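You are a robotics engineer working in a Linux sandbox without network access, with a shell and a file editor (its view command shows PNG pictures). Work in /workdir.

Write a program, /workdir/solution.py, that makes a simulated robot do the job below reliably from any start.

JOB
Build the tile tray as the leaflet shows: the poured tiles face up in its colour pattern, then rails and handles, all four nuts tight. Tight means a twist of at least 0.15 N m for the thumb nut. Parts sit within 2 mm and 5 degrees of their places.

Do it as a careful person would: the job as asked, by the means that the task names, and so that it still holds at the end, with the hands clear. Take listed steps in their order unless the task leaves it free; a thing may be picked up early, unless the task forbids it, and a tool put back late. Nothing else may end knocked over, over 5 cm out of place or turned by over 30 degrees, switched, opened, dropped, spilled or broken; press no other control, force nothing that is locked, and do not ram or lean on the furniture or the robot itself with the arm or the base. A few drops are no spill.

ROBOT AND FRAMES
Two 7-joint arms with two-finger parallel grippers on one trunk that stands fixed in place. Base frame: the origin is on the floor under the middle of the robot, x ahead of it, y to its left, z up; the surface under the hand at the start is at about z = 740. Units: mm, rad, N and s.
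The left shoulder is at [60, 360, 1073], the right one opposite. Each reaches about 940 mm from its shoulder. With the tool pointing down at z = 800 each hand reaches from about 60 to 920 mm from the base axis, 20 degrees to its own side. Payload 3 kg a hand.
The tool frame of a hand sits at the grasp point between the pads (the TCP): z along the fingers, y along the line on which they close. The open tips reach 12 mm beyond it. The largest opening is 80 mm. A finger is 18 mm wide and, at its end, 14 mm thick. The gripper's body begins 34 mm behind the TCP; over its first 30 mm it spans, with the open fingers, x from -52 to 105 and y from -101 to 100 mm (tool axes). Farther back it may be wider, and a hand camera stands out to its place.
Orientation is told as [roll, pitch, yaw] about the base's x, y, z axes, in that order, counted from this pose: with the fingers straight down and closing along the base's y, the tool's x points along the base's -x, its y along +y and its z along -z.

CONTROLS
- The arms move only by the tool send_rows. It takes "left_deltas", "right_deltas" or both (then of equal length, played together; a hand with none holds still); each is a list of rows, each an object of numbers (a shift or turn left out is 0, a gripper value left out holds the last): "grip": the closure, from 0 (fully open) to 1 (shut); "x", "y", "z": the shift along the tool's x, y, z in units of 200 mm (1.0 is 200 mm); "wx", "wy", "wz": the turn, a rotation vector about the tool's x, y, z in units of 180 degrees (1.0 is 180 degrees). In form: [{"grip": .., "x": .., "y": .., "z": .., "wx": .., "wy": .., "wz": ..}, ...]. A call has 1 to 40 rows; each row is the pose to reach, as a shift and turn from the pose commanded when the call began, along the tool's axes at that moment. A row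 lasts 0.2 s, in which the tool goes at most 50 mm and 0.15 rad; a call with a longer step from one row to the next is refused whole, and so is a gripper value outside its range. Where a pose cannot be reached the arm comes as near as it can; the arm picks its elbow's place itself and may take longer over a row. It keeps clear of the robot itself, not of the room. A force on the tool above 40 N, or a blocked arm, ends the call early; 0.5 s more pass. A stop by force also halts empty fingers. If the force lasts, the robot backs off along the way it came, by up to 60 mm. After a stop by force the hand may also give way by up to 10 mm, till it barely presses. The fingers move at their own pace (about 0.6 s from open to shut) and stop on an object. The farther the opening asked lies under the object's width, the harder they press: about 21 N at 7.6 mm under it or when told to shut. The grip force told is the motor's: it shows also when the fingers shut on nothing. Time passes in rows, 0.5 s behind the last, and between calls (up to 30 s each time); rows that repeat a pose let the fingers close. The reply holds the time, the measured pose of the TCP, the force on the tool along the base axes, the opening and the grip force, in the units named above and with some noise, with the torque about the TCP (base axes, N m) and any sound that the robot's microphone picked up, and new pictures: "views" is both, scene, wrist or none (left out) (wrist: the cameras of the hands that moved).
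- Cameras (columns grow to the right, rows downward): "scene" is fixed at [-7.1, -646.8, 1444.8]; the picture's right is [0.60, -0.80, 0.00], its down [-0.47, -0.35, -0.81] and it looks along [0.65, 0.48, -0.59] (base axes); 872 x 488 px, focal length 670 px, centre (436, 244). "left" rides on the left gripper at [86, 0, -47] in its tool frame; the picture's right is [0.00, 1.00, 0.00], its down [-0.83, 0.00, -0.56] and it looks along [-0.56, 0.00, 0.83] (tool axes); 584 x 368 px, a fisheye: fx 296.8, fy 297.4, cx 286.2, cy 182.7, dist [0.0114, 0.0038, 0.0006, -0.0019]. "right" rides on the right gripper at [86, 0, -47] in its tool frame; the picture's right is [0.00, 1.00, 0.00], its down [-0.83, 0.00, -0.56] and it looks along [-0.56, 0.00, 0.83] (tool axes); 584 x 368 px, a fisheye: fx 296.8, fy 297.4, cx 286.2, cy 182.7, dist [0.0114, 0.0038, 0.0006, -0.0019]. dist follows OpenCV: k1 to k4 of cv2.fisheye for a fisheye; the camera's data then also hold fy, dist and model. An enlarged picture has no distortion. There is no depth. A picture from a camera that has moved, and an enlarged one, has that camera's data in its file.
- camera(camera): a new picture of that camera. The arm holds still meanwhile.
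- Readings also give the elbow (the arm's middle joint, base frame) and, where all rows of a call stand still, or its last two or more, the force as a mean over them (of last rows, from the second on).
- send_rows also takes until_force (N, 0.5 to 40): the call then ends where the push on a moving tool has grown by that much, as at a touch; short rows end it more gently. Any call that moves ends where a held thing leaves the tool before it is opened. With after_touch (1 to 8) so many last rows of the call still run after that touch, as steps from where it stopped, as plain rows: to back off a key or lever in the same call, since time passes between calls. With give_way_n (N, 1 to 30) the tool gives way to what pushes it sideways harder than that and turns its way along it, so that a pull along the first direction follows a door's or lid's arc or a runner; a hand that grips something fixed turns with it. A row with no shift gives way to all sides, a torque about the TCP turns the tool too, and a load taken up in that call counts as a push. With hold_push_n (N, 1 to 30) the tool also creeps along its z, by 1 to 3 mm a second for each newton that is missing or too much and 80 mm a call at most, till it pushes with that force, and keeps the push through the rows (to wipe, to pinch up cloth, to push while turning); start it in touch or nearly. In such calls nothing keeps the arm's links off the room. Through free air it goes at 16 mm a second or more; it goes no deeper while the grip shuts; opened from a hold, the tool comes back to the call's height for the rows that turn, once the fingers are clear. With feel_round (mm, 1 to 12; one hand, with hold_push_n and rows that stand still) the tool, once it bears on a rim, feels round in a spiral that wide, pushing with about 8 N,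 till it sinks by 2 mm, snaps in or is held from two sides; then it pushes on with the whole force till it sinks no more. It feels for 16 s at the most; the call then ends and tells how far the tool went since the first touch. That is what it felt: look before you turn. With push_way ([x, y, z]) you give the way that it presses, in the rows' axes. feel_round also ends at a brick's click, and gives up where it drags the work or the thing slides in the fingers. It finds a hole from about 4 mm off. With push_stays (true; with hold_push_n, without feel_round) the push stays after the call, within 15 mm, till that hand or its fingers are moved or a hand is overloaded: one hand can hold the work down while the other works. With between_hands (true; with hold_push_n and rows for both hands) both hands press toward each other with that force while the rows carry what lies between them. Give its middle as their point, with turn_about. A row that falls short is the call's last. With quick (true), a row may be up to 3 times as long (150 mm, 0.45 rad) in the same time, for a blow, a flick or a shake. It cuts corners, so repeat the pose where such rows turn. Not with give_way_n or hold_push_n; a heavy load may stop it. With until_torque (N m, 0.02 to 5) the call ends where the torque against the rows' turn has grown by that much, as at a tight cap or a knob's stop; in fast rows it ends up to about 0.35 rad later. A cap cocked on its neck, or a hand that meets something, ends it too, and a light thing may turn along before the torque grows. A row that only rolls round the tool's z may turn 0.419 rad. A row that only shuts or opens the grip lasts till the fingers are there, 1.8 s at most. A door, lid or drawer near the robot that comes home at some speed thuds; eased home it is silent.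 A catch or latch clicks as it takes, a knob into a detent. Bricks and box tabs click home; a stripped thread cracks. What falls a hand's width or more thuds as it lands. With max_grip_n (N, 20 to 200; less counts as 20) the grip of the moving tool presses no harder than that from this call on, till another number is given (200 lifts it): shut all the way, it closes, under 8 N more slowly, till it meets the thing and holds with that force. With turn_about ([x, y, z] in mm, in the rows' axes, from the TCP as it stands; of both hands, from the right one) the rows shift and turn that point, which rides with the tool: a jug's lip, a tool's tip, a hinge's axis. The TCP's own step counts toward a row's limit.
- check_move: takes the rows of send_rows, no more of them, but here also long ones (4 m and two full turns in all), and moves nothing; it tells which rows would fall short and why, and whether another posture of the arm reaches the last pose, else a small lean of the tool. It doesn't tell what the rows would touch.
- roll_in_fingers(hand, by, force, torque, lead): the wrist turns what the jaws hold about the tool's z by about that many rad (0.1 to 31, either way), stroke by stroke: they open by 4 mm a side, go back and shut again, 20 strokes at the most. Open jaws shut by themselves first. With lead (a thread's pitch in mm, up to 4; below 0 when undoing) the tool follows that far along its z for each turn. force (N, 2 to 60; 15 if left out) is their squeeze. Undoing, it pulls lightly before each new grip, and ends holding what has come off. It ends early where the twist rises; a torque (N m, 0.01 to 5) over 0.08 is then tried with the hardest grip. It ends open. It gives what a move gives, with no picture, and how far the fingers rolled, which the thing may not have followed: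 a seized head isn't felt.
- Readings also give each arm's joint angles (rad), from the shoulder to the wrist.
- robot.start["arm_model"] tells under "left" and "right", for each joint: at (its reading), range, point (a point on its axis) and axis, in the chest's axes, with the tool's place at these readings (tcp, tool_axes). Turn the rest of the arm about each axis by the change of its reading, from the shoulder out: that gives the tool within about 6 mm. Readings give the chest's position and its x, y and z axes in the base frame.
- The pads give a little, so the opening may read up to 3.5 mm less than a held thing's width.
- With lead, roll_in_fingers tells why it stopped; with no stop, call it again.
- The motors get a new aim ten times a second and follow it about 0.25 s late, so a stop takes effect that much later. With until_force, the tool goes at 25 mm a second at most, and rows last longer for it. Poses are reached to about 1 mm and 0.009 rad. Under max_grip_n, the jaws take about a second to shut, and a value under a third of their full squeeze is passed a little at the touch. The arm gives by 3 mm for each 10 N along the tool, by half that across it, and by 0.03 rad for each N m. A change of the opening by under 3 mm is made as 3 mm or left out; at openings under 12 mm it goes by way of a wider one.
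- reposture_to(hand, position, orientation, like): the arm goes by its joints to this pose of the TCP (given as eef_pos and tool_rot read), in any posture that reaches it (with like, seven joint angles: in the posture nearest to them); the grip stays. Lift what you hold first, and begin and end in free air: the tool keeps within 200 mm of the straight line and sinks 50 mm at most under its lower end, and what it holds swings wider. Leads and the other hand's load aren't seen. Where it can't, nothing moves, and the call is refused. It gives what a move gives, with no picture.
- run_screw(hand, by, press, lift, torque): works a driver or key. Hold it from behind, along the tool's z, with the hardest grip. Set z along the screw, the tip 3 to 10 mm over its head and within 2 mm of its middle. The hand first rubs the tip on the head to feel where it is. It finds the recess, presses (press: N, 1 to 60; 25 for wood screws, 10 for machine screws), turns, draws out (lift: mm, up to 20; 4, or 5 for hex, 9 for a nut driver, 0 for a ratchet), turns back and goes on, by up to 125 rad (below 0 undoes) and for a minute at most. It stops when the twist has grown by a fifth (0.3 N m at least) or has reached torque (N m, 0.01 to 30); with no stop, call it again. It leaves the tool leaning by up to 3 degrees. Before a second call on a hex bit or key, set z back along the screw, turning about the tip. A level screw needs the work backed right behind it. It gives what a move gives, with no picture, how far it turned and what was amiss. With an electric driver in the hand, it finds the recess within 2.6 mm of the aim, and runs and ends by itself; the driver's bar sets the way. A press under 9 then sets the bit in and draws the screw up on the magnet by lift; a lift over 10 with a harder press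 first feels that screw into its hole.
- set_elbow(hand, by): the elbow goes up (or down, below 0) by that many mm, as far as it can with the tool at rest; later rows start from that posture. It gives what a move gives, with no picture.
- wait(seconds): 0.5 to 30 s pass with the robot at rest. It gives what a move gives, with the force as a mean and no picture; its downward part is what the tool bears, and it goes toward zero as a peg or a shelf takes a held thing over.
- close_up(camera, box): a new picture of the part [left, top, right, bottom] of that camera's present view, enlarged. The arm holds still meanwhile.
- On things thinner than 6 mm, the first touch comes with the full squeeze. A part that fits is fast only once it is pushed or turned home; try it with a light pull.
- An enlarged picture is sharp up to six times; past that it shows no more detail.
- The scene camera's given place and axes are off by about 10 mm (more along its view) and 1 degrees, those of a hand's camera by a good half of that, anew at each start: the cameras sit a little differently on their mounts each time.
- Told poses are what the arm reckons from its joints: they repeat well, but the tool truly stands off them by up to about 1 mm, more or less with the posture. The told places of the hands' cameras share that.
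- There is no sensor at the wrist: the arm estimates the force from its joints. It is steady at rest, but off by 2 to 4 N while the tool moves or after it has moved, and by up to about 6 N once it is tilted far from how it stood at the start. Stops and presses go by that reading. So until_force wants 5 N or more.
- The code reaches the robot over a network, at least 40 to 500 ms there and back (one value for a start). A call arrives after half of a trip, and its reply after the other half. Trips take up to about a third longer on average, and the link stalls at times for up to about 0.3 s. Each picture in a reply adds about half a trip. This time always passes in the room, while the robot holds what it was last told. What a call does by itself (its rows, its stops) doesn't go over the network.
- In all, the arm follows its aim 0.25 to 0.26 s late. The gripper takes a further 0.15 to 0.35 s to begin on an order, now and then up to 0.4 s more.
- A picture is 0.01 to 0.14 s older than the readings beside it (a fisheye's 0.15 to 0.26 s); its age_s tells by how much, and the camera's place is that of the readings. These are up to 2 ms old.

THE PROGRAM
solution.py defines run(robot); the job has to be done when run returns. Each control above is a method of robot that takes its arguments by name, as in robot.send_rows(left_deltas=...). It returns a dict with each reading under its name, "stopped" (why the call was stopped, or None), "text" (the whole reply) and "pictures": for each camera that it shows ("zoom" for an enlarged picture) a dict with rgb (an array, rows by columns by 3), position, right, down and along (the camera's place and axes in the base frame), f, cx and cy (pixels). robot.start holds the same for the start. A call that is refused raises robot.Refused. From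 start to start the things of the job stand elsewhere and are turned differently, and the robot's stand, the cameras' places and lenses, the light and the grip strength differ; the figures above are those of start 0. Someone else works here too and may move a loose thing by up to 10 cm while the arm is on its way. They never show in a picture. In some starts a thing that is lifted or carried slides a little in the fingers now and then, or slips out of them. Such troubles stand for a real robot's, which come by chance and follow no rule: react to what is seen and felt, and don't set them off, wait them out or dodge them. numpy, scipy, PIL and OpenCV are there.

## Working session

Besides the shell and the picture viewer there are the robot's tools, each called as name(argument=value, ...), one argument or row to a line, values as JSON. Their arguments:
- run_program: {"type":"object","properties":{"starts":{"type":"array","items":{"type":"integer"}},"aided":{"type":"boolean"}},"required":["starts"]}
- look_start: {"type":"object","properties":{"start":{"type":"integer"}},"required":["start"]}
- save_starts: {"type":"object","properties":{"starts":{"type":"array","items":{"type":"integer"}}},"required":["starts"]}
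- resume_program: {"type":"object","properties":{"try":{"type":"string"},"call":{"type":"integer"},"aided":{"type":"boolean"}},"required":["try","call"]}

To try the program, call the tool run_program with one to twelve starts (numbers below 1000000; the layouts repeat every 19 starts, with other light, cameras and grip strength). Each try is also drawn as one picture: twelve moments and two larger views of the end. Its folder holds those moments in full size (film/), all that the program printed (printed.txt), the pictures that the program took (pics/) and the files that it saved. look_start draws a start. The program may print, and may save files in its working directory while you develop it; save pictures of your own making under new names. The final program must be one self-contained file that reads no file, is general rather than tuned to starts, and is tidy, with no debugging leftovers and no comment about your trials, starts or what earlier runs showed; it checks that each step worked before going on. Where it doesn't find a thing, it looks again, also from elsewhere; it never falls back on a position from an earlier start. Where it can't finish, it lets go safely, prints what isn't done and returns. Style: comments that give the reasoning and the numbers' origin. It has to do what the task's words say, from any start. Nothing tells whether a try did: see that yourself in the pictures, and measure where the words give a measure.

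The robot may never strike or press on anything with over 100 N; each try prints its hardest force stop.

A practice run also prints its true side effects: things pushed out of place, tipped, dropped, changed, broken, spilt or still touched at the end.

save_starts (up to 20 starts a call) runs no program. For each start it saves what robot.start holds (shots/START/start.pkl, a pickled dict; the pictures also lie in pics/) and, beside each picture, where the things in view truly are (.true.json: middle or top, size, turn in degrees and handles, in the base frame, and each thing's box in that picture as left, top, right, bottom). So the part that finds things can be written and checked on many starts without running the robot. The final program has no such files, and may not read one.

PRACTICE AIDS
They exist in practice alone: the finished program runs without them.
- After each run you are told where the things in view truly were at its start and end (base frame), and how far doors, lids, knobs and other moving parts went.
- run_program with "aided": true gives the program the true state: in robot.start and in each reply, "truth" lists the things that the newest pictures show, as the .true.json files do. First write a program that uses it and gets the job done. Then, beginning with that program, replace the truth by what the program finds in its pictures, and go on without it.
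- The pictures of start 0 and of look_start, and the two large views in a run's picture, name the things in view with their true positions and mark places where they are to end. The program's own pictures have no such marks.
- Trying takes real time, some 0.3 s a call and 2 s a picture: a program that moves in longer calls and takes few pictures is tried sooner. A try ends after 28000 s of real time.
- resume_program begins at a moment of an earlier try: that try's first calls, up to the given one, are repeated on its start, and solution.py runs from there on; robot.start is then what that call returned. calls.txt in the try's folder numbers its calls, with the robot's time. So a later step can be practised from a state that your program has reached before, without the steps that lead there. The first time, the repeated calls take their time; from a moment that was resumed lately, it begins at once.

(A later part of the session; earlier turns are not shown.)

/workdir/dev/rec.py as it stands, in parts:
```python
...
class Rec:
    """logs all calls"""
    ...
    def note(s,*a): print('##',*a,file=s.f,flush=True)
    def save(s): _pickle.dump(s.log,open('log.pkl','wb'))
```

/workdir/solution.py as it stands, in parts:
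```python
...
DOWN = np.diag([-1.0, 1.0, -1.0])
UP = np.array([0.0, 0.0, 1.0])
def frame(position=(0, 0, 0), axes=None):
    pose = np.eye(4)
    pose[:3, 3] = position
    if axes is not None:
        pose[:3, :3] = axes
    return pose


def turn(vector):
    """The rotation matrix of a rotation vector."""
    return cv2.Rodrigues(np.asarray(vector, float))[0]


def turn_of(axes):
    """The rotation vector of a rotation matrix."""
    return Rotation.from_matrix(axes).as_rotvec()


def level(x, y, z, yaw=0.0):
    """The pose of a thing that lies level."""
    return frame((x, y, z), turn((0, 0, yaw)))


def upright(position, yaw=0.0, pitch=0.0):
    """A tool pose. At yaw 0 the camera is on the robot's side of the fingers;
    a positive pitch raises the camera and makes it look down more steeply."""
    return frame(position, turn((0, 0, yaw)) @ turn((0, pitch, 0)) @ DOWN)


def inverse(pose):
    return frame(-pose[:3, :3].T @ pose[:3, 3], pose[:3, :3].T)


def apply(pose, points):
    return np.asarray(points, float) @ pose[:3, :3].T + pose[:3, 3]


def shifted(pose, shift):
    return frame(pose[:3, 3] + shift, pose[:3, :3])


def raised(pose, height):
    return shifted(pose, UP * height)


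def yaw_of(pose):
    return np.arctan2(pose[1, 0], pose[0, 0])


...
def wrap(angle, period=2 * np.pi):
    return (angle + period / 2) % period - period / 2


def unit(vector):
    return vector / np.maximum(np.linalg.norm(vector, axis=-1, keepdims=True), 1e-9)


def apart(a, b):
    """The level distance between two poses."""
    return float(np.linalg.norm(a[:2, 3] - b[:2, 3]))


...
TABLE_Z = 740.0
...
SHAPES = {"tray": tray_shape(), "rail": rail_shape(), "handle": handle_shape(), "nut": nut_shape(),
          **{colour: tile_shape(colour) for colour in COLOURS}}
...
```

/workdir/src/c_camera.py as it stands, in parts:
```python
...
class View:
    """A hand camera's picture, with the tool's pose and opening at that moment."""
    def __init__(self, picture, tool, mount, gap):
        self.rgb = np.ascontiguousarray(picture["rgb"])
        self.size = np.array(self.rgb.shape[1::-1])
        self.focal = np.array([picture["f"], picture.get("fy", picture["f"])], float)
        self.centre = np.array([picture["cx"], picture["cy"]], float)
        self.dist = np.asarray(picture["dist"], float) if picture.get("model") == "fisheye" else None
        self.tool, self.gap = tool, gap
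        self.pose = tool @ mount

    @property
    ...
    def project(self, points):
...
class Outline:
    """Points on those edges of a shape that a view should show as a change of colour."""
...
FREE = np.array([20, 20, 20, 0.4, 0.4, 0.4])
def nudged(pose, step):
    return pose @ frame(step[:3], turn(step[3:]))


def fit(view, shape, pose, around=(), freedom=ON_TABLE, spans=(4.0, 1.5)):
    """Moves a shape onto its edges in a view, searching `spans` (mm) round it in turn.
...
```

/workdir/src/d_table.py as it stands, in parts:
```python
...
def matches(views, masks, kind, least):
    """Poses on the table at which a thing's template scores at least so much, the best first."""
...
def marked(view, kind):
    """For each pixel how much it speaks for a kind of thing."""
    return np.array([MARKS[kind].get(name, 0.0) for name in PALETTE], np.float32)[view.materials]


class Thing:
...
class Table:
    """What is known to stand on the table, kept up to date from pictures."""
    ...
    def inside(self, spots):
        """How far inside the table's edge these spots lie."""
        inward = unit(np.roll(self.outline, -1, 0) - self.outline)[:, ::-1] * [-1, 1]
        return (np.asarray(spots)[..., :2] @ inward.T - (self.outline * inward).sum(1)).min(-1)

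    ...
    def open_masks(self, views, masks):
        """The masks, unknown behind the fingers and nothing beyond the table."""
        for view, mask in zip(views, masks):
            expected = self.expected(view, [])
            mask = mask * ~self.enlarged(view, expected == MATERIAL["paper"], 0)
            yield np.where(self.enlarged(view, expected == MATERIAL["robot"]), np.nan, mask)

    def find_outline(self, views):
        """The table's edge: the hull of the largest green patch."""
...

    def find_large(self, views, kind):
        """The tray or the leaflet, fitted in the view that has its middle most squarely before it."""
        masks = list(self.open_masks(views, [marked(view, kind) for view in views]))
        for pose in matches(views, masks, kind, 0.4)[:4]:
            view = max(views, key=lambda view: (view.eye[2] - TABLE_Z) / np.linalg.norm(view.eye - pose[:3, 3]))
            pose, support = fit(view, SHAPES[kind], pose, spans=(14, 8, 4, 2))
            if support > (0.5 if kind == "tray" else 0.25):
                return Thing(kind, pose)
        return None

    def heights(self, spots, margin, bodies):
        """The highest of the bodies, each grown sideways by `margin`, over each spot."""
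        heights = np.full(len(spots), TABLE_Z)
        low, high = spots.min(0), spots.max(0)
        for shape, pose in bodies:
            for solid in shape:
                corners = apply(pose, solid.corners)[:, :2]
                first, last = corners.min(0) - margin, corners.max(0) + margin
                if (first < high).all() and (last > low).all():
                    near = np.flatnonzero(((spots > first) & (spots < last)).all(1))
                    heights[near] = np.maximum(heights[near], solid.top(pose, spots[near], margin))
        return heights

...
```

View /workdir/view/a.png

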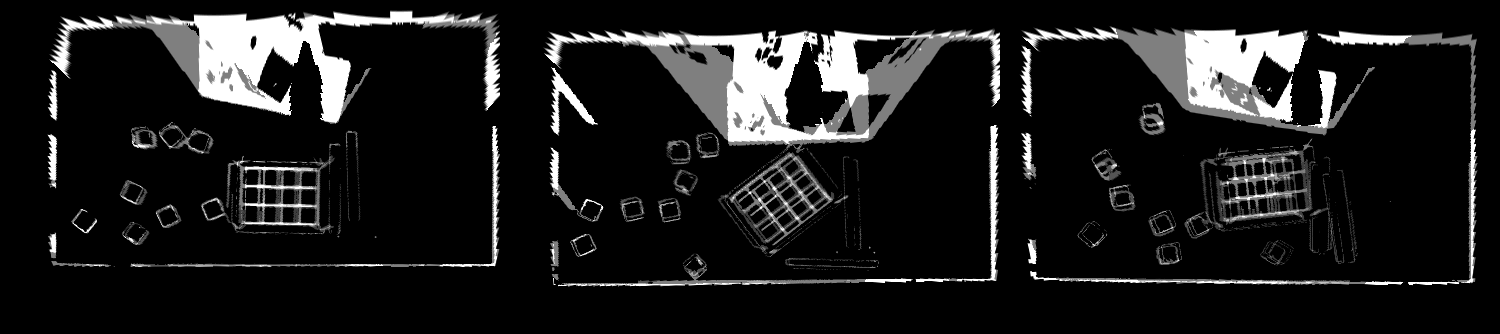

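```bash
cd /workdir && cat > src/e_arm.py <<'E'


# ----------------------------------------------------------------------------
# The arms
# ----------------------------------------------------------------------------

# The hand camera in the tool's frame as the robot's description gives it.
MOUNT = frame((86, 0, -47), np.array([[0, 1, 0], [-0.8268, 0, -0.5624], [-0.5624, 0, 0.8268]]).T)
OPEN = 80.0


class Mishap(Exception):
    """A step went wrong in a way that looking again may mend."""


class Unfinished(Exception):
    """The job can't go on."""


class Arm:
    def __init__(self, robot, readings, name):
        self.robot, self.readings, self.name = robot, readings, name
        self.side = 1 if name == "left" else -1
        self.shoulder = np.array([60.0, 360.0 * self.side, 1073.0])
        self.mount = MOUNT
        self.lens = robot.start["pictures"][name]
        self.forget_aim()

    def call(self, control, **arguments):
        try:
            reply = getattr(self.robot, control)(**arguments)
        except self.robot.Refused as refusal:
            raise Mishap(f"{control} was refused: {refusal}") from refusal
        self.readings.update(reply)
        return reply

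    @property
    def pose(self):
        axes = Rotation.from_euler("xyz", self.readings[self.name + "_tool_rot"]).as_matrix() @ DOWN
        return frame(self.readings[self.name + "_eef_pos"], axes)

    @property
    def gap(self):
        return float(self.readings[self.name + "_finger_gap"])

    # -- what the arm can reach

    def azimuth(self, position):
        return np.arctan2(position[1] - self.shoulder[1], position[0] - self.shoulder[0])

    def yaw_middle(self, position):
        """The yaw that puts the last joint in the middle of its range."""
        return self.azimuth(position) - self.side * np.pi / 4

    def coordinates(self, pose):
        """Position, lean (a level rotation vector) and yaw, counted as the last joint turns:
        a straight line in these never takes that joint through its stop."""
        axis = np.cross(-UP, pose[:3, 2])
        lean = unit(axis) * np.arctan2(np.linalg.norm(axis), -pose[2, 2])
        middle = self.yaw_middle(pose[:3, 3])
        yaw = middle + wrap(yaw_of(turn(-lean) @ pose[:3, :3] @ DOWN) - middle)
        return np.array([*pose[:3, 3], *lean[:2], yaw])

    @staticmethod
    def pose_at(coordinates):
        return frame(coordinates[:3], turn((*coordinates[3:5], 0)) @ turn((0, 0, coordinates[5])) @ DOWN)

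    def spare_reach(self, positions, way=-UP):
        """How many mm the arm could still stretch with its fingers pointing that way. By arm_model the
        wrist lies 207 mm behind the TCP, 88 mm off the tool's axis and at most 719 mm from the shoulder."""
        offset = self.shoulder - (positions - 207 * way)
        along = offset @ way
        return 719 - np.hypot(along, np.sqrt((offset ** 2).sum(-1) - along ** 2) - 88)

    def twist(self, pose):
        return abs(self.coordinates(pose)[5] - self.yaw_middle(pose[:3, 3]))

    def reaches(self, pose):
        """The last joint turns 2.86 rad either way; the elbow's swing uses up to 0.35 of that."""
        return 6 < self.spare_reach(pose[:3, 3], pose[:3, 2]) < 500 and self.twist(pose) < 2.5

    # -- moving

    def forget_aim(self):
        """Rows count from the commanded pose, which no reading tells. Each free move lands about
        0.4 mm and 3 mrad off it at random, so a running mean of the landings finds it."""
        self.aim, self.landings = self.pose, 1

    def path(self, start, stations, step):
        """Poses through the stations, at most `step` mm and 0.14 rad apart."""
        poses, here = [], self.coordinates(start)
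        for station in stations:
            there = self.coordinates(station)
            change = there - here
            count = max(np.linalg.norm(change[:3]) / step, np.linalg.norm(change[3:]) / 0.14, 1)
            poses += [self.pose_at(here + change * share) for share in np.linspace(0, 1, int(np.ceil(count)) + 1)[1:]]
            here = there
        return poses

    def rows(self, poses, gap=None):
        back, rows = inverse(self.aim), []
        for pose in poses:
            step = back @ pose
            values = [*step[:3, 3] / 200, *turn_of(step[:3, :3]) / np.pi]
            rows.append(dict(zip(("x", "y", "z", "wx", "wy", "wz"), map(float, values))))
            if gap is not None:
                rows[-1]["grip"] = float(np.clip(1 - gap / OPEN, 0, 1))
        return rows

    def send(self, stations, step, gap=None, **options):
        """Goes through the stations; tells why it was stopped early, or None."""
        poses = self.path(self.aim, stations, step)
        for first in range(0, len(poses), 40):
            batch = poses[first:first + 40]
            stopped = self.call("send_rows", **{self.name + "_deltas": self.rows(batch, gap)}, **options)["stopped"]
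            if stopped:
                self.forget_aim()
                return stopped
            self.aim = batch[-1]
        return None

    def move(self, *stations, step=45.0, gap=None):
        """A move through free air."""
        stopped = self.send(stations, step, gap)
        if stopped:
            raise Mishap(stopped)
        miss = inverse(self.aim) @ self.pose
        miss = np.concatenate([miss[:3, 3], turn_of(miss[:3, :3])])
        if np.linalg.norm(miss[:3]) > 6 or np.linalg.norm(miss[3:]) > 0.05:
            self.forget_aim()
            raise Mishap(f"the {self.name} arm fell short")
        self.landings += 1
        self.aim = nudged(self.aim, miss / min(self.landings, 6))

    def feel(self, goal, step, force):
        """A slow move that ends at a touch; tells whether there was one."""
        stopped = self.send([goal], step, until_force=force)
        if stopped and "force" not in stopped:
            raise Mishap(stopped)
        return bool(stopped)

    def set_gap(self, gap):
        self.call("send_rows", **{self.name + "_deltas": [{"grip": float(np.clip(1 - gap / OPEN, 0, 1))}]})

    # -- looking

    def view(self, picture):
        return View(picture, self.pose, self.mount, self.gap)

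    def look(self):
        return self.view(self.call("camera", camera=self.name)["pictures"][self.name])

    def zoom(self, points):
        """An enlarged picture that shows these points."""
        lens = self.view(self.lens)
        pixels = lens.project(points)
        low, high = np.maximum(pixels.min(0) - 4, 0), np.minimum(pixels.max(0) + 4, lens.size)
        if (high - low).min() < 20:
            return self.look()
        box = [int(value) for value in (*low, *high)]
        return self.view(self.call("close_up", camera=self.name, box=box)["pictures"]["zoom"])

    def vantage(self, point, distance, swing=0.0, pitch=0.25, aside=0.0):
        """A tool pose whose camera looks at a point, `swing` off the line from the shoulder.
        Where that is out of reach it looks more flatly, and so from nearer to the robot."""
        for flatter in np.arange(0, 0.8, 0.08):
            tool = upright((0, 0, 0), self.azimuth(point) + swing * (1 - flatter), pitch - flatter)
            camera = tool @ self.mount
            tool = shifted(tool, point - apply(camera, (aside, 0, distance)))
            if self.spare_reach(tool[:3, 3], tool[:3, 2]) > 15:
                break
        return tool
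E
python3 - <<'E'
s=open('/workdir/src/c_camera.py').read()
s=s.replace('''        self.tool, self.gap = tool, gap
        self.pose = tool @ mount
''','''        self.tool, self.gap = tool, gap
        self.pose = tool @ mount  # the camera's
''')
open('/workdir/src/c_camera.py','w').write(s)
s=open('/workdir/src/d_table.py').read()
old=s[s.index('    def find_large'):s.index('    def heights')]
new='''    def find_large(self, views, kind):
        """The tray or the leaflet: the best match whose edges some view bears out."""
        masks = list(self.open_masks(views, [marked(view, kind) for view in views]))
        for pose in matches(views, masks, kind, 0.4):
            if self.inside(pose[:3, 3]) > 80:  # else it is the wall behind the table
                fits = [fit(view, SHAPES[kind], pose, spans=(14, 8, 4, 2)) for view in views]
                found = [support * len(Outline(view, SHAPES[kind], pose, [])) for view, (pose, support) in zip(views, fits)]
                pose, support = fits[np.argmax(found)]
                if support > 0.5:
                    return Thing(kind, pose)
        return None

'''
s=s.replace(old,new)
open('/workdir/src/d_table.py','w').write(s)
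E
cat > dev/x8.py <<'E'
def box(pose,length,width,height=0.0):
    return apply(pose,[[a*length/2,b*width/2,z] for a in(-1,1) for b in(-1,1) for z in(0,height)])
def hand_eye(tools,sightings,tray):
    def misfits(x):
        mount,back=nudged(MOUNT,x[:6]),inverse(nudged(tray,np.array([*x[6:9],0,0,x[9]])))
        errors=[back@tool@mount@s for tool,s in zip(tools,sightings)]
        return np.concatenate([*[[*e[:3,3]/0.3,*turn_of(e[:3,:3])/0.0012] for e in errors],[x[8]/0.4]])
    r=least_squares(misfits,np.zeros(10),x_scale=[1,1,1,.01,.01,.01,1,1,1,.01])
    return nudged(MOUNT,r.x[:6]),nudged(tray,np.array([*r.x[6:9],0,0,r.x[9]])),r
def run(robot):
    rec=Rec(robot)
    try: go(rec)
    finally: rec.save()
def go(rec):
    R=dict(rec.start); arms=[Arm(rec,R,h) for h in('left','right')]; tb=Table(); vs=[]
    for arm in arms:
        for x,y,pitch in((680,260,0.05),(470,380,0.25)):
            g=upright((x,y*arm.side,1070),0,pitch)
            arm.move(raised(arm.aim,max(0,1070-arm.aim[2,3])),g,g,gap=14); vs.append(arm.look())
    tb.find_outline(vs); T=tb.find_large(vs,'tray').pose; rec.note('tray',T[:3,3])
    for arm in arms:
        tools,seen=[],[]
        for swing,pitch,aside in((0.8,0.05,70),(0.1,0.35,-100),(-0.1,0.25,100),(-0.8,0.05,-70)):
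            g=arm.vantage(T[:3,3]+UP*12,290,swing,pitch,aside)
            arm.move(g,g)
            v=arm.zoom(box(T,280,230,40))
            p,_=fit(v,SHAPES['tray'],T,spans=(16,8))
            p,s=fit(v,SHAPES['tray'],p,freedom=FREE,spans=(6,3,1.5,1))
            tools.append(v.tool); seen.append(inverse(v.pose)@p); rec.note('cal',s,p[:3,3],g[:3,3])
        arm.mount,T,r=hand_eye(tools,seen,level(*T[:2,3],TABLE_Z,yaw_of(T)))
        rec.note('mount',r.x[:3],r.x[3:6]*1000,T[:3,3],np.degrees(yaw_of(T)),np.sqrt((r.fun**2).mean()))
        arm.move(upright((330,520*arm.side,1060)))
    rec.log.append(('mounts',{},{a.name:a.mount for a in arms}))
    a=arms[0]
    if rec.start['left_eef_pos'][0]>600:
        r=rec.check_move(left_deltas=a.rows([upright((600,400,900)),upright((880,400,900)),upright((600,400,900))])); rec.note({k:v for k,v in r.items() if k!='pictures'})
E
cat src/0_head.py src/[a-e]_*.py dev/rec.py dev/x8.py > solution.py && python3 -c "import solution"
```

```text
(no output)
```

run_program(
  starts=[114,115,116,117,118,119,120,121,122,123],
)

```text
start 114: the program ran to its end; ended at 40 s after 26 calls; force stops 0; side effects: none; picture: runs/013_start114/film.png
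truly, at the start (base frame, mm): tray base middle [635.0, 30.0, 760.0], turned 85.0 degrees; poured tile middle [640.0, 378.0, 744.0], turned 14.0 degrees; poured tile middle [797.0, 369.0, 744.0], turned -32.0 degrees; poured tile middle [475.0, 525.0, 744.0], turned -27.0 degrees; poured tile middle [776.0, 273.0, 744.0], turned 26.0 degrees; poured tile middle [538.0, 256.0, 744.0], turned 136.0 degrees; poured tile middle [469.0, 413.0, 744.0], turned -130.0 degrees; poured tile middle [467.0, -1.0, 744.0], turned 31.0 degrees; poured tile middle [572.0, 451.0, 744.0], turned 171.0 degrees; poured tile middle [692.0, 565.0, 744.0], turned 84.0 degrees; poured tile middle [666.0, 495.0, 744.0], turned -83.0 degrees; poured tile middle [556.0, 340.0, 744.0], turned -103.0 degrees; poured tile middle [696.0, 260.0, 744.0], turned -92.0 degrees; side rail middle [731.0, -405.0, 748.0], turned 90.0 degrees; tray handle middle [564.0, -237.0, 758.0], turned -90.0 degrees; side rail middle [625.0, -202.0, 748.0], turned 0.0 degrees
truly, at the end (base frame, mm): tray base middle [635.0, 30.0, 760.0], turned 85.0 degrees; poured tile middle [640.0, 378.0, 744.0], turned 14.0 degrees; poured tile middle [797.0, 369.0, 744.0], turned -32.0 degrees; poured tile middle [475.0, 525.0, 744.0], turned -27.0 degrees; poured tile middle [776.0, 273.0, 744.0], turned 26.0 degrees; poured tile middle [538.0, 256.0, 744.0], turned 136.0 degrees; poured tile middle [469.0, 413.0, 744.0], turned -130.0 degrees; poured tile middle [467.0, -1.0, 744.0], turned 31.0 degrees; poured tile middle [572.0, 451.0, 744.0], turned 171.0 degrees; poured tile middle [692.0, 565.0, 744.0], turned 84.0 degrees; poured tile middle [666.0, 495.0, 744.0], turned -83.0 degrees; poured tile middle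 [556.0, 340.0, 744.0], turned -103.0 degrees; poured tile middle [696.0, 260.0, 744.0], turned -92.0 degrees; side rail middle [731.0, -405.0, 748.0], turned 90.0 degrees; tray handle middle [564.0, -237.0, 758.0], turned -90.0 degrees; side rail middle [625.0, -202.0, 748.0], turned 0.0 degrees

start 115: the program ran to its end; ended at 40 s after 26 calls; force stops 0; side effects: none; picture: runs/013_start115/film.png
truly, at the start (base frame, mm): tray base middle [732.0, 77.0, 760.0], turned -96.0 degrees; poured tile middle [904.0, 466.0, 744.0], turned 84.0 degrees; poured tile middle [638.0, 285.0, 744.0], turned 120.0 degrees; poured tile middle [531.0, 9.0, 744.0], turned -149.0 degrees; poured tile middle [557.0, 336.0, 744.0], turned -7.0 degrees; poured tile middle [563.0, 204.0, 744.0], turned 173.0 degrees; poured tile middle [533.0, 549.0, 744.0], turned -59.0 degrees; poured tile middle [865.0, 283.0, 744.0], turned -175.0 degrees; poured tile middle [635.0, 524.0, 744.0], turned -129.0 degrees; poured tile middle [843.0, 367.0, 744.0], turned -52.0 degrees; poured tile middle [709.0, 373.0, 744.0], turned 46.0 degrees; poured tile middle [785.0, 273.0, 744.0], turned -78.0 degrees; poured tile middle [760.0, 544.0, 744.0], turned 132.0 degrees; side rail middle [667.0, -113.0, 748.0], turned 0.0 degrees; tray handle middle [600.0, -217.0, 758.0], turned -94.0 degrees; side rail middle [675.0, -152.0, 748.0], turned 0.0 degrees
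truly, at the end (base frame, mm): tray base middle [732.0, 77.0, 760.0], turned -96.0 degrees; poured tile middle [904.0, 466.0, 744.0], turned 84.0 degrees; poured tile middle [638.0, 285.0, 744.0], turned 120.0 degrees; poured tile middle [531.0, 9.0, 744.0], turned -149.0 degrees; poured tile middle [557.0, 336.0, 744.0], turned -7.0 degrees; poured tile middle [563.0, 204.0, 744.0], turned 173.0 degrees; poured tile middle [533.0, 549.0, 744.0], turned -59.0 degrees; poured tile middle [865.0, 283.0, 744.0], turned -175.0 degrees; poured tile middle [635.0, 524.0, 744.0], turned -129.0 degrees; poured tile middle [843.0, 367.0, 744.0], turned -52.0 degrees; poured tile middle [709.0, 373.0, 744.0], turned 46.0 degrees; poured tile middle [785.0, 273.0, 744.0], turned -78.0 degrees; poured tile middle [760.0, 544.0, 744.0], turned 132.0 degrees; side rail middle [667.0, -113.0, 748.0], turned 0.0 degrees; tray handle middle [600.0, -217.0, 758.0], turned -94.0 degrees; side rail middle [675.0, -152.0, 748.0], turned 0.0 degrees

start 116: the program ran to its end; ended at 46 s after 26 calls; force stops 0; side effects: none; picture: runs/013_start116/film.png
truly, at the start (base frame, mm): tray base middle [703.0, -40.0, 760.0], turned -91.0 degrees; poured tile middle [887.0, 284.0, 744.0], turned 128.0 degrees; poured tile middle [719.0, 400.0, 744.0], turned 64.0 degrees; poured tile middle [756.0, 499.0, 744.0], turned -53.0 degrees; poured tile middle [597.0, 393.0, 744.0], turned 144.0 degrees; poured tile middle [669.0, 161.0, 744.0], turned -157.0 degrees; poured tile middle [570.0, 278.0, 744.0], turned 101.0 degrees; poured tile middle [878.0, -88.0, 744.0], turned 31.0 degrees; poured tile middle [648.0, 295.0, 744.0], turned -154.0 degrees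; poured tile middle [881.0, 373.0, 744.0], turned 96.0 degrees; poured tile middle [754.0, 287.0, 744.0], turned 164.0 degrees; poured tile middle [632.0, 539.0, 744.0], turned 52.0 degrees; poured tile middle [871.0, 203.0, 744.0], turned 159.0 degrees; side rail middle [725.0, -200.0, 748.0], turned 0.0 degrees; tray handle middle [683.0, -313.0, 758.0], turned -91.0 degrees; side rail middle [761.0, -252.0, 748.0], turned 2.0 degrees
truly, at the end (base frame, mm): tray base middle [703.0, -40.0, 760.0], turned -91.0 degrees; poured tile middle [887.0, 284.0, 744.0], turned 128.0 degrees; poured tile middle [719.0, 400.0, 744.0], turned 64.0 degrees; poured tile middle [756.0, 499.0, 744.0], turned -53.0 degrees; poured tile middle [597.0, 393.0, 744.0], turned 144.0 degrees; poured tile middle [669.0, 161.0, 744.0], turned -157.0 degrees; poured tile middle [570.0, 278.0, 744.0], turned 101.0 degrees; poured tile middle [878.0, -88.0, 744.0], turned 31.0 degrees; poured tile middle [648.0, 295.0, 744.0], turned -154.0 degrees; poured tile middle [881.0, 373.0, 744.0], turned 96.0 degrees; poured tile middle [754.0, 287.0, 744.0], turned 164.0 degrees; poured tile middle [632.0, 539.0, 744.0], turned 52.0 degrees; poured tile middle [871.0, 203.0, 744.0], turned 159.0 degrees; side rail middle [725.0, -200.0, 748.0], turned 0.0 degrees; tray handle middle [683.0, -313.0, 758.0], turned -91.0 degrees; side rail middle [761.0, -252.0, 748.0], turned 2.0 degrees

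start 117: the program ran to its end; ended at 39 s after 26 calls; force stops 0; side effects: none; picture: runs/013_start117/film.png
truly, at the start (base frame, mm): tray base middle [695.0, -47.0, 760.0], turned -53.0 degrees; poured tile middle [863.0, 168.0, 744.0], turned -83.0 degrees; poured tile middle [674.0, 394.0, 744.0], turned -78.0 degrees; poured tile middle [582.0, 332.0, 744.0], turned 136.0 degrees; poured tile middle [753.0, 234.0, 744.0], turned 154.0 degrees; poured tile middle [574.0, 541.0, 744.0], turned -65.0 degrees; poured tile middle [583.0, 202.0, 744.0], turned 171.0 degrees; poured tile middle [679.0, 177.0, 744.0], turned 175.0 degrees; poured tile middle [671.0, 283.0, 744.0], turned -79.0 degrees; poured tile middle [503.0, 209.0, 744.0], turned -48.0 degrees; poured tile middle [891.0, 383.0, 744.0], turned 166.0 degrees; poured tile middle [678.0, 521.0, 744.0], turned -115.0 degrees; poured tile middle [844.0, 254.0, 744.0], turned -178.0 degrees; side rail middle [507.0, -200.0, 748.0], turned -92.0 degrees; tray handle middle [674.0, -309.0, 758.0], turned -80.0 degrees; side rail middle [683.0, -250.0, 748.0], turned 2.0 degrees
truly, at the end (base frame, mm): tray base middle [695.0, -47.0, 760.0], turned -53.0 degrees; poured tile middle [863.0, 168.0, 744.0], turned -83.0 degrees; poured tile middle [674.0, 394.0, 744.0], turned -78.0 degrees; poured tile middle [582.0, 332.0, 744.0], turned 136.0 degrees; poured tile middle [753.0, 234.0, 744.0], turned 154.0 degrees; poured tile middle [574.0, 541.0, 744.0], turned -65.0 degrees; poured tile middle [583.0, 202.0, 744.0], turned 171.0 degrees; poured tile middle [679.0, 177.0, 744.0], turned 175.0 degrees; poured tile middle [671.0, 283.0, 744.0], turned -79.0 degrees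; poured tile middle [503.0, 209.0, 744.0], turned -48.0 degrees; poured tile middle [891.0, 383.0, 744.0], turned 166.0 degrees; poured tile middle [678.0, 521.0, 744.0], turned -115.0 degrees; poured tile middle [844.0, 254.0, 744.0], turned -178.0 degrees; side rail middle [507.0, -200.0, 748.0], turned -92.0 degrees; tray handle middle [674.0, -309.0, 758.0], turned -80.0 degrees; side rail middle [683.0, -250.0, 748.0], turned 2.0 degrees

start 118: the program ran to its end; ended at 43 s after 26 calls; force stops 0; side effects: none; picture: runs/013_start118/film.png
truly, at the start (base frame, mm): tray base middle [695.0, 80.0, 760.0], turned -90.0 degrees; poured tile middle [872.0, 422.0, 744.0], turned -165.0 degrees; poured tile middle [567.0, 308.0, 744.0], turned -82.0 degrees; poured tile middle [662.0, 399.0, 744.0], turned -41.0 degrees; poured tile middle [807.0, 523.0, 744.0], turned -1.0 degrees; poured tile middle [520.0, 68.0, 744.0], turned -69.0 degrees; poured tile middle [767.0, 256.0, 744.0], turned 83.0 degrees; poured tile middle [540.0, 156.0, 744.0], turned 75.0 degrees; poured tile middle [533.0, 408.0, 744.0], turned 83.0 degrees; poured tile middle [798.0, 337.0, 744.0], turned -170.0 degrees; poured tile middle [593.0, 555.0, 744.0], turned 65.0 degrees; poured tile middle [649.0, 302.0, 744.0], turned 98.0 degrees; poured tile middle [746.0, 415.0, 744.0], turned 79.0 degrees; side rail middle [874.0, 131.0, 748.0], turned 84.0 degrees; tray handle middle [695.0, -455.0, 758.0], turned -51.0 degrees; side rail middle [623.0, -132.0, 748.0], turned 2.0 degrees
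truly, at the end (base frame, mm): tray base middle [695.0, 80.0, 760.0], turned -90.0 degrees; poured tile middle [872.0, 422.0, 744.0], turned -165.0 degrees; poured tile middle [567.0, 308.0, 744.0], turned -82.0 degrees; poured tile middle [662.0, 399.0, 744.0], turned -41.0 degrees; poured tile middle [807.0, 523.0, 744.0], turned -1.0 degrees; poured tile middle [520.0, 68.0, 744.0], turned -69.0 degrees; poured tile middle [767.0, 256.0, 744.0], turned 83.0 degrees; poured tile middle [540.0, 156.0, 744.0], turned 75.0 degrees; poured tile middle [533.0, 408.0, 744.0], turned 83.0 degrees; poured tile middle [798.0, 337.0, 744.0], turned -170.0 degrees; poured tile middle [593.0, 555.0, 744.0], turned 65.0 degrees; poured tile middle [649.0, 302.0, 744.0], turned 98.0 degrees; poured tile middle [746.0, 415.0, 744.0], turned 79.0 degrees; side rail middle [874.0, 131.0, 748.0], turned 84.0 degrees; tray handle middle [695.0, -455.0, 758.0], turned -51.0 degrees; side rail middle [623.0, -132.0, 748.0], turned 2.0 degrees

start 119: the program ran to its end; ended at 43 s after 26 calls; force stops 0; side effects: none; picture: runs/013_start119/film.png
truly, at the start (base frame, mm): tray base middle [691.0, 48.0, 760.0], turned 171.0 degrees; poured tile middle [841.0, 292.0, 744.0], turned 99.0 degrees; poured tile middle [870.0, 492.0, 744.0], turned -62.0 degrees; poured tile middle [522.0, 295.0, 744.0], turned 17.0 degrees; poured tile middle [507.0, 507.0, 744.0], turned -120.0 degrees; poured tile middle [714.0, 303.0, 744.0], turned -117.0 degrees; poured tile middle [634.0, 313.0, 744.0], turned 9.0 degrees; poured tile middle [727.0, 218.0, 744.0], turned -160.0 degrees; poured tile middle [782.0, 511.0, 744.0], turned -172.0 degrees; poured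 tile middle [723.0, 406.0, 744.0], turned 166.0 degrees; poured tile middle [653.0, 605.0, 744.0], turned -102.0 degrees; poured tile middle [643.0, 426.0, 744.0], turned -178.0 degrees; poured tile middle [539.0, 415.0, 744.0], turned -174.0 degrees; side rail middle [617.0, -106.0, 748.0], turned -3.0 degrees; tray handle middle [870.0, -341.0, 758.0], turned 175.0 degrees; side rail middle [675.0, -152.0, 748.0], turned 0.0 degrees
truly, at the end (base frame, mm): tray base middle [691.0, 48.0, 760.0], turned 171.0 degrees; poured tile middle [841.0, 292.0, 744.0], turned 99.0 degrees; poured tile middle [870.0, 492.0, 744.0], turned -62.0 degrees; poured tile middle [522.0, 295.0, 744.0], turned 17.0 degrees; poured tile middle [507.0, 507.0, 744.0], turned -120.0 degrees; poured tile middle [714.0, 303.0, 744.0], turned -117.0 degrees; poured tile middle [634.0, 313.0, 744.0], turned 9.0 degrees; poured tile middle [727.0, 218.0, 744.0], turned -160.0 degrees; poured tile middle [782.0, 511.0, 744.0], turned -172.0 degrees; poured tile middle [723.0, 406.0, 744.0], turned 166.0 degrees; poured tile middle [653.0, 605.0, 744.0], turned -102.0 degrees; poured tile middle [643.0, 426.0, 744.0], turned -178.0 degrees; poured tile middle [539.0, 415.0, 744.0], turned -174.0 degrees; side rail middle [617.0, -106.0, 748.0], turned -3.0 degrees; tray handle middle [870.0, -341.0, 758.0], turned 175.0 degrees; side rail middle [675.0, -152.0, 748.0], turned 0.0 degrees

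start 120: the program ran to its end; ended at 47 s after 26 calls; force stops 0; side effects: none; picture: runs/013_start120/film.png
truly, at the start (base frame, mm): tray base middle [789.0, 19.0, 760.0], turned -84.0 degrees; poured tile middle [819.0, 474.0, 744.0], turned -98.0 degrees; poured tile middle [821.0, 231.0, 744.0], turned -124.0 degrees; poured tile middle [723.0, 233.0, 744.0], turned 49.0 degrees; poured tile middle [807.0, 347.0, 744.0], turned -9.0 degrees; poured tile middle [663.0, 318.0, 744.0], turned -172.0 degrees; poured tile middle [567.0, 319.0, 744.0], turned 166.0 degrees; poured tile middle [578.0, 161.0, 744.0], turned -34.0 degrees; poured tile middle [742.0, 562.0, 744.0], turned -89.0 degrees; poured tile middle [576.0, 536.0, 744.0], turned -107.0 degrees; poured tile middle [591.0, 454.0, 744.0], turned -179.0 degrees; poured tile middle [733.0, 406.0, 744.0], turned 105.0 degrees; poured tile middle [885.0, 368.0, 744.0], turned -155.0 degrees; side rail middle [781.0, -179.0, 748.0], turned 15.0 degrees; tray handle middle [684.0, -503.0, 758.0], turned 94.0 degrees; side rail middle [574.0, -35.0, 748.0], turned -103.0 degrees
truly, at the end (base frame, mm): tray base middle [789.0, 19.0, 760.0], turned -84.0 degrees; poured tile middle [819.0, 474.0, 744.0], turned -98.0 degrees; poured tile middle [821.0, 231.0, 744.0], turned -124.0 degrees; poured tile middle [723.0, 233.0, 744.0], turned 49.0 degrees; poured tile middle [807.0, 347.0, 744.0], turned -9.0 degrees; poured tile middle [663.0, 318.0, 744.0], turned -172.0 degrees; poured tile middle [567.0, 319.0, 744.0], turned 166.0 degrees; poured tile middle [578.0, 161.0, 744.0], turned -34.0 degrees; poured tile middle [742.0, 562.0, 744.0], turned -89.0 degrees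; poured tile middle [576.0, 536.0, 744.0], turned -107.0 degrees; poured tile middle [591.0, 454.0, 744.0], turned -179.0 degrees; poured tile middle [733.0, 406.0, 744.0], turned 105.0 degrees; poured tile middle [885.0, 368.0, 744.0], turned -155.0 degrees; side rail middle [781.0, -179.0, 748.0], turned 15.0 degrees; tray handle middle [684.0, -503.0, 758.0], turned 94.0 degrees; side rail middle [574.0, -35.0, 748.0], turned -103.0 degrees

start 121: the program ran to its end; ended at 53 s after 27 calls; force stops 0; side effects: none; picture: runs/013_start121/film.png
truly, at the start (base frame, mm): tray base middle [725.0, 16.0, 760.0], turned -83.0 degrees; poured tile middle [585.0, 506.0, 744.0], turned -41.0 degrees; poured tile middle [623.0, 309.0, 744.0], turned 24.0 degrees; poured tile middle [551.0, 404.0, 744.0], turned -84.0 degrees; poured tile middle [790.0, 469.0, 744.0], turned -145.0 degrees; poured tile middle [618.0, 204.0, 744.0], turned -63.0 degrees; poured tile middle [523.0, 144.0, 744.0], turned 129.0 degrees; poured tile middle [836.0, 244.0, 744.0], turned 46.0 degrees; poured tile middle [534.0, 288.0, 744.0], turned 9.0 degrees; poured tile middle [923.0, 332.0, 744.0], turned -78.0 degrees; poured tile middle [710.0, 248.0, 744.0], turned 53.0 degrees; poured tile middle [695.0, 424.0, 744.0], turned -80.0 degrees; poured tile middle [540.0, -25.0, 744.0], turned -120.0 degrees; side rail middle [675.0, -150.0, 748.0], turned 0.0 degrees; tray handle middle [876.0, -293.0, 758.0], turned -122.0 degrees; side rail middle [641.0, -206.0, 748.0], turned 9.0 degrees
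truly, at the end (base frame, mm): tray base middle [725.0, 16.0, 760.0], turned -83.0 degrees; poured tile middle [585.0, 506.0, 744.0], turned -41.0 degrees; poured tile middle [623.0, 309.0, 744.0], turned 24.0 degrees; poured tile middle [551.0, 404.0, 744.0], turned -84.0 degrees; poured tile middle [790.0, 469.0, 744.0], turned -145.0 degrees; poured tile middle [618.0, 204.0, 744.0], turned -63.0 degrees; poured tile middle [523.0, 144.0, 744.0], turned 129.0 degrees; poured tile middle [836.0, 244.0, 744.0], turned 46.0 degrees; poured tile middle [534.0, 288.0, 744.0], turned 9.0 degrees; poured tile middle [923.0, 332.0, 744.0], turned -78.0 degrees; poured tile middle [710.0, 248.0, 744.0], turned 53.0 degrees; poured tile middle [695.0, 424.0, 744.0], turned -80.0 degrees; poured tile middle [540.0, -25.0, 744.0], turned -120.0 degrees; side rail middle [675.0, -150.0, 748.0], turned 0.0 degrees; tray handle middle [876.0, -293.0, 758.0], turned -122.0 degrees; side rail middle [641.0, -206.0, 748.0], turned 9.0 degrees

start 122: the program ran to its end; ended at 45 s after 26 calls; force stops 0; side effects: none; picture: runs/013_start122/film.png
truly, at the start (base frame, mm): tray base middle [683.0, 53.0, 760.0], turned -81.0 degrees; poured tile middle [531.0, 559.0, 744.0], turned -33.0 degrees; poured tile middle [810.0, 395.0, 744.0], turned -44.0 degrees; poured tile middle [620.0, 441.0, 744.0], turned 70.0 degrees; poured tile middle [536.0, 370.0, 744.0], turned -134.0 degrees; poured tile middle [619.0, 555.0, 744.0], turned 115.0 degrees; poured tile middle [500.0, -26.0, 744.0], turned 94.0 degrees; poured tile middle [577.0, 277.0, 744.0], turned 171.0 degrees; poured tile middle [529.0, 460.0, 744.0], turned -160.0 degrees;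 poured tile middle [698.0, 437.0, 744.0], turned -72.0 degrees; poured tile middle [469.0, 231.0, 744.0], turned -99.0 degrees; poured tile middle [445.0, 442.0, 744.0], turned -64.0 degrees; poured tile middle [733.0, 317.0, 744.0], turned -8.0 degrees; side rail middle [590.0, -441.0, 748.0], turned 11.0 degrees; tray handle middle [547.0, -185.0, 758.0], turned -88.0 degrees; side rail middle [566.0, -132.0, 748.0], turned 180.0 degrees
truly, at the end (base frame, mm): tray base middle [683.0, 53.0, 760.0], turned -81.0 degrees; poured tile middle [531.0, 559.0, 744.0], turned -33.0 degrees; poured tile middle [810.0, 395.0, 744.0], turned -44.0 degrees; poured tile middle [620.0, 441.0, 744.0], turned 70.0 degrees; poured tile middle [536.0, 370.0, 744.0], turned -134.0 degrees; poured tile middle [619.0, 555.0, 744.0], turned 115.0 degrees; poured tile middle [500.0, -26.0, 744.0], turned 94.0 degrees; poured tile middle [577.0, 277.0, 744.0], turned 171.0 degrees; poured tile middle [529.0, 460.0, 744.0], turned -160.0 degrees; poured tile middle [698.0, 437.0, 744.0], turned -72.0 degrees; poured tile middle [469.0, 231.0, 744.0], turned -99.0 degrees; poured tile middle [445.0, 442.0, 744.0], turned -64.0 degrees; poured tile middle [733.0, 317.0, 744.0], turned -8.0 degrees; side rail middle [590.0, -441.0, 748.0], turned 11.0 degrees; tray handle middle [547.0, -185.0, 758.0], turned -88.0 degrees; side rail middle [566.0, -132.0, 748.0], turned 180.0 degrees

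start 123: the program ran to its end; ended at 41 s after 26 calls; force stops 0; side effects: none; picture: runs/013_start123/film.png
truly, at the start (base frame, mm): tray base middle [645.0, -110.0, 760.0], turned -10.0 degrees; poured tile middle [619.0, 447.0, 744.0], turned 80.0 degrees; poured tile middle [671.0, 332.0, 744.0], turned -153.0 degrees; poured tile middle [525.0, 268.0, 744.0], turned 88.0 degrees; poured tile middle [589.0, 154.0, 744.0], turned -142.0 degrees; poured tile middle [475.0, 90.0, 744.0], turned -146.0 degrees; poured tile middle [739.0, 450.0, 744.0], turned 63.0 degrees; poured tile middle [696.0, 171.0, 744.0], turned 86.0 degrees; poured tile middle [537.0, 436.0, 744.0], turned -148.0 degrees; poured tile middle [483.0, 174.0, 744.0], turned -132.0 degrees; poured tile middle [671.0, 241.0, 744.0], turned 86.0 degrees; poured tile middle [586.0, 347.0, 744.0], turned 167.0 degrees; poured tile middle [805.0, 360.0, 744.0], turned 105.0 degrees; side rail middle [458.0, -109.0, 748.0], turned -91.0 degrees; tray handle middle [784.0, -361.0, 758.0], turned -89.0 degrees; side rail middle [754.0, -301.0, 748.0], turned 9.0 degrees
truly, at the end (base frame, mm): tray base middle [645.0, -110.0, 760.0], turned -10.0 degrees; poured tile middle [619.0, 447.0, 744.0], turned 80.0 degrees; poured tile middle [671.0, 332.0, 744.0], turned -153.0 degrees; poured tile middle [525.0, 268.0, 744.0], turned 88.0 degrees; poured tile middle [589.0, 154.0, 744.0], turned -142.0 degrees; poured tile middle [475.0, 90.0, 744.0], turned -146.0 degrees; poured tile middle [739.0, 450.0, 744.0], turned 63.0 degrees; poured tile middle [696.0, 171.0, 744.0], turned 86.0 degrees; poured tile middle [537.0, 436.0, 744.0], turned -148.0 degrees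; poured tile middle [483.0, 174.0, 744.0], turned -132.0 degrees; poured tile middle [671.0, 241.0, 744.0], turned 86.0 degrees; poured tile middle [586.0, 347.0, 744.0], turned 167.0 degrees; poured tile middle [805.0, 360.0, 744.0], turned 105.0 degrees; side rail middle [458.0, -109.0, 748.0], turned -91.0 degrees; tray handle middle [784.0, -361.0, 758.0], turned -89.0 degrees; side rail middle [754.0, -301.0, 748.0], turned 9.0 degrees
```

```bash
cd /workdir; grep -hE "## mount|check_move|## \{" runs/013_*/trace.txt | cut -c1-600
```

```text
## mount [-1.06  5.84 -3.49] [-3.1  -7.78  5.16] [634.7   30.65 740.24] 84.85617926763419 1.482019555093352
## mount [ 0.91  4.34 -6.22] [ 8.06 -8.51 -5.  ] [634.15  30.13 740.2 ] 85.05581353213766 1.8596811865691911
## mount [-0.57 -1.64  2.97] [ 2.94 -7.29 13.44] [731.94  76.55 740.1 ] 83.36674007214162 1.1140530556720185
## mount [ 1.03 -4.77 -1.52] [-2.19 -4.78 -2.49] [733.11  77.07 740.04] 83.31014689411117 0.5820060889932358
## mount [-2.49  3.51 -4.45] [ 7.54 -8.4   0.62] [702.81 -40.22 739.99] 88.9143657427329 1.0487284948708144
## mount [ 0.69  2.9  -3.5 ] [ 4.94  6.32 -6.98] [702.98 -39.28 740.02] 89.12589509722743 1.0994933042205688
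## mount [-1.57  1.3  -2.22] [4.22 1.33 0.34] [693.78 -46.72 740.28] 127.13000202484305 2.504830199864092
## mount [-2.26 -1.51 -7.76] [ 0.92 -9.66  3.33] [694.59 -48.07 740.02] 127.03298912018687 1.4151646690536783
## mount [2.05 2.   5.84] [ 6.96 -7.61 10.15] [694.54  80.2  740.24] 90.05371059577804 1.1283271124675285
## mount [-0.3  -0.29  1.59] [-4.25 -1.8   5.06] [695.48  79.06 739.98] 89.96198203771868 0.9298471499574674
## mount [ 1.88  0.65 12.47] [-11.87   4.01   5.2 ] [691.24  48.17 740.09] 171.3324470086432 1.1020527421501203
## mount [-2.73  0.74 10.6 ] [-5.79  3.18 -3.21] [690.78  48.13 740.08] 171.37254289267082 1.053804493564193
## mount [-6.21 -3.04 15.38] [ 1.39 -7.3  -2.33] [789.28  18.92 740.12] 95.72881390987898 1.0029397125308184
## mount [0.91 2.99 6.97] [ 3.81 -0.7   4.49] [789.27  18.82 740.11] 95.63111622260917 0.859804084211305
## mount [ 6.04  7.35 -2.78] [-2.23  0.84  0.68] [725.08  15.94 740.06] 96.4392023198227 1.096565200723445
## mount [-2.63 -3.29  8.3 ] [ 4.71 -2.21 14.64] [725.12  16.02 740.  ] 96.43726832483563 0.8654260136714302
27 check_move {'left_deltas': 3} real 0.7 t None None None None None None None None
## {'stopped': None, 'text': 'left hand would fall short: row 2 (row 2: the arm is stretched; short by 15.0 mm and 0.0 rad; another posture of the arm reaches the last pose)', 'left hand would fall short': 'row 2 (row 2: the arm is stretched; short by 15.0 mm and 0.0 rad; another posture of the arm reaches the last pose)'}
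## mount [ 4.23 -4.88  1.82] [  2.94   4.78 -12.59] [683.44  52.23 740.27] 98.55996952510209 1.0946320583714786
## mount [ 2.86 -2.82 -1.48] [-6.17 -6.01 -1.94] [682.22  53.45 740.06] 98.50152024229224 1.089788614274273
## mount [-0.83 -3.26  1.46] [-8.49 18.86  6.45] [ 644.75 -109.89  740.07] 169.81712619234594 1.4974508565772566
## mount [ 0.9  -7.38 -0.56] [ 1.68 -0.39 -5.51] [ 644.38 -109.66  740.08] 169.82640864270013 1.0315234059285217
```

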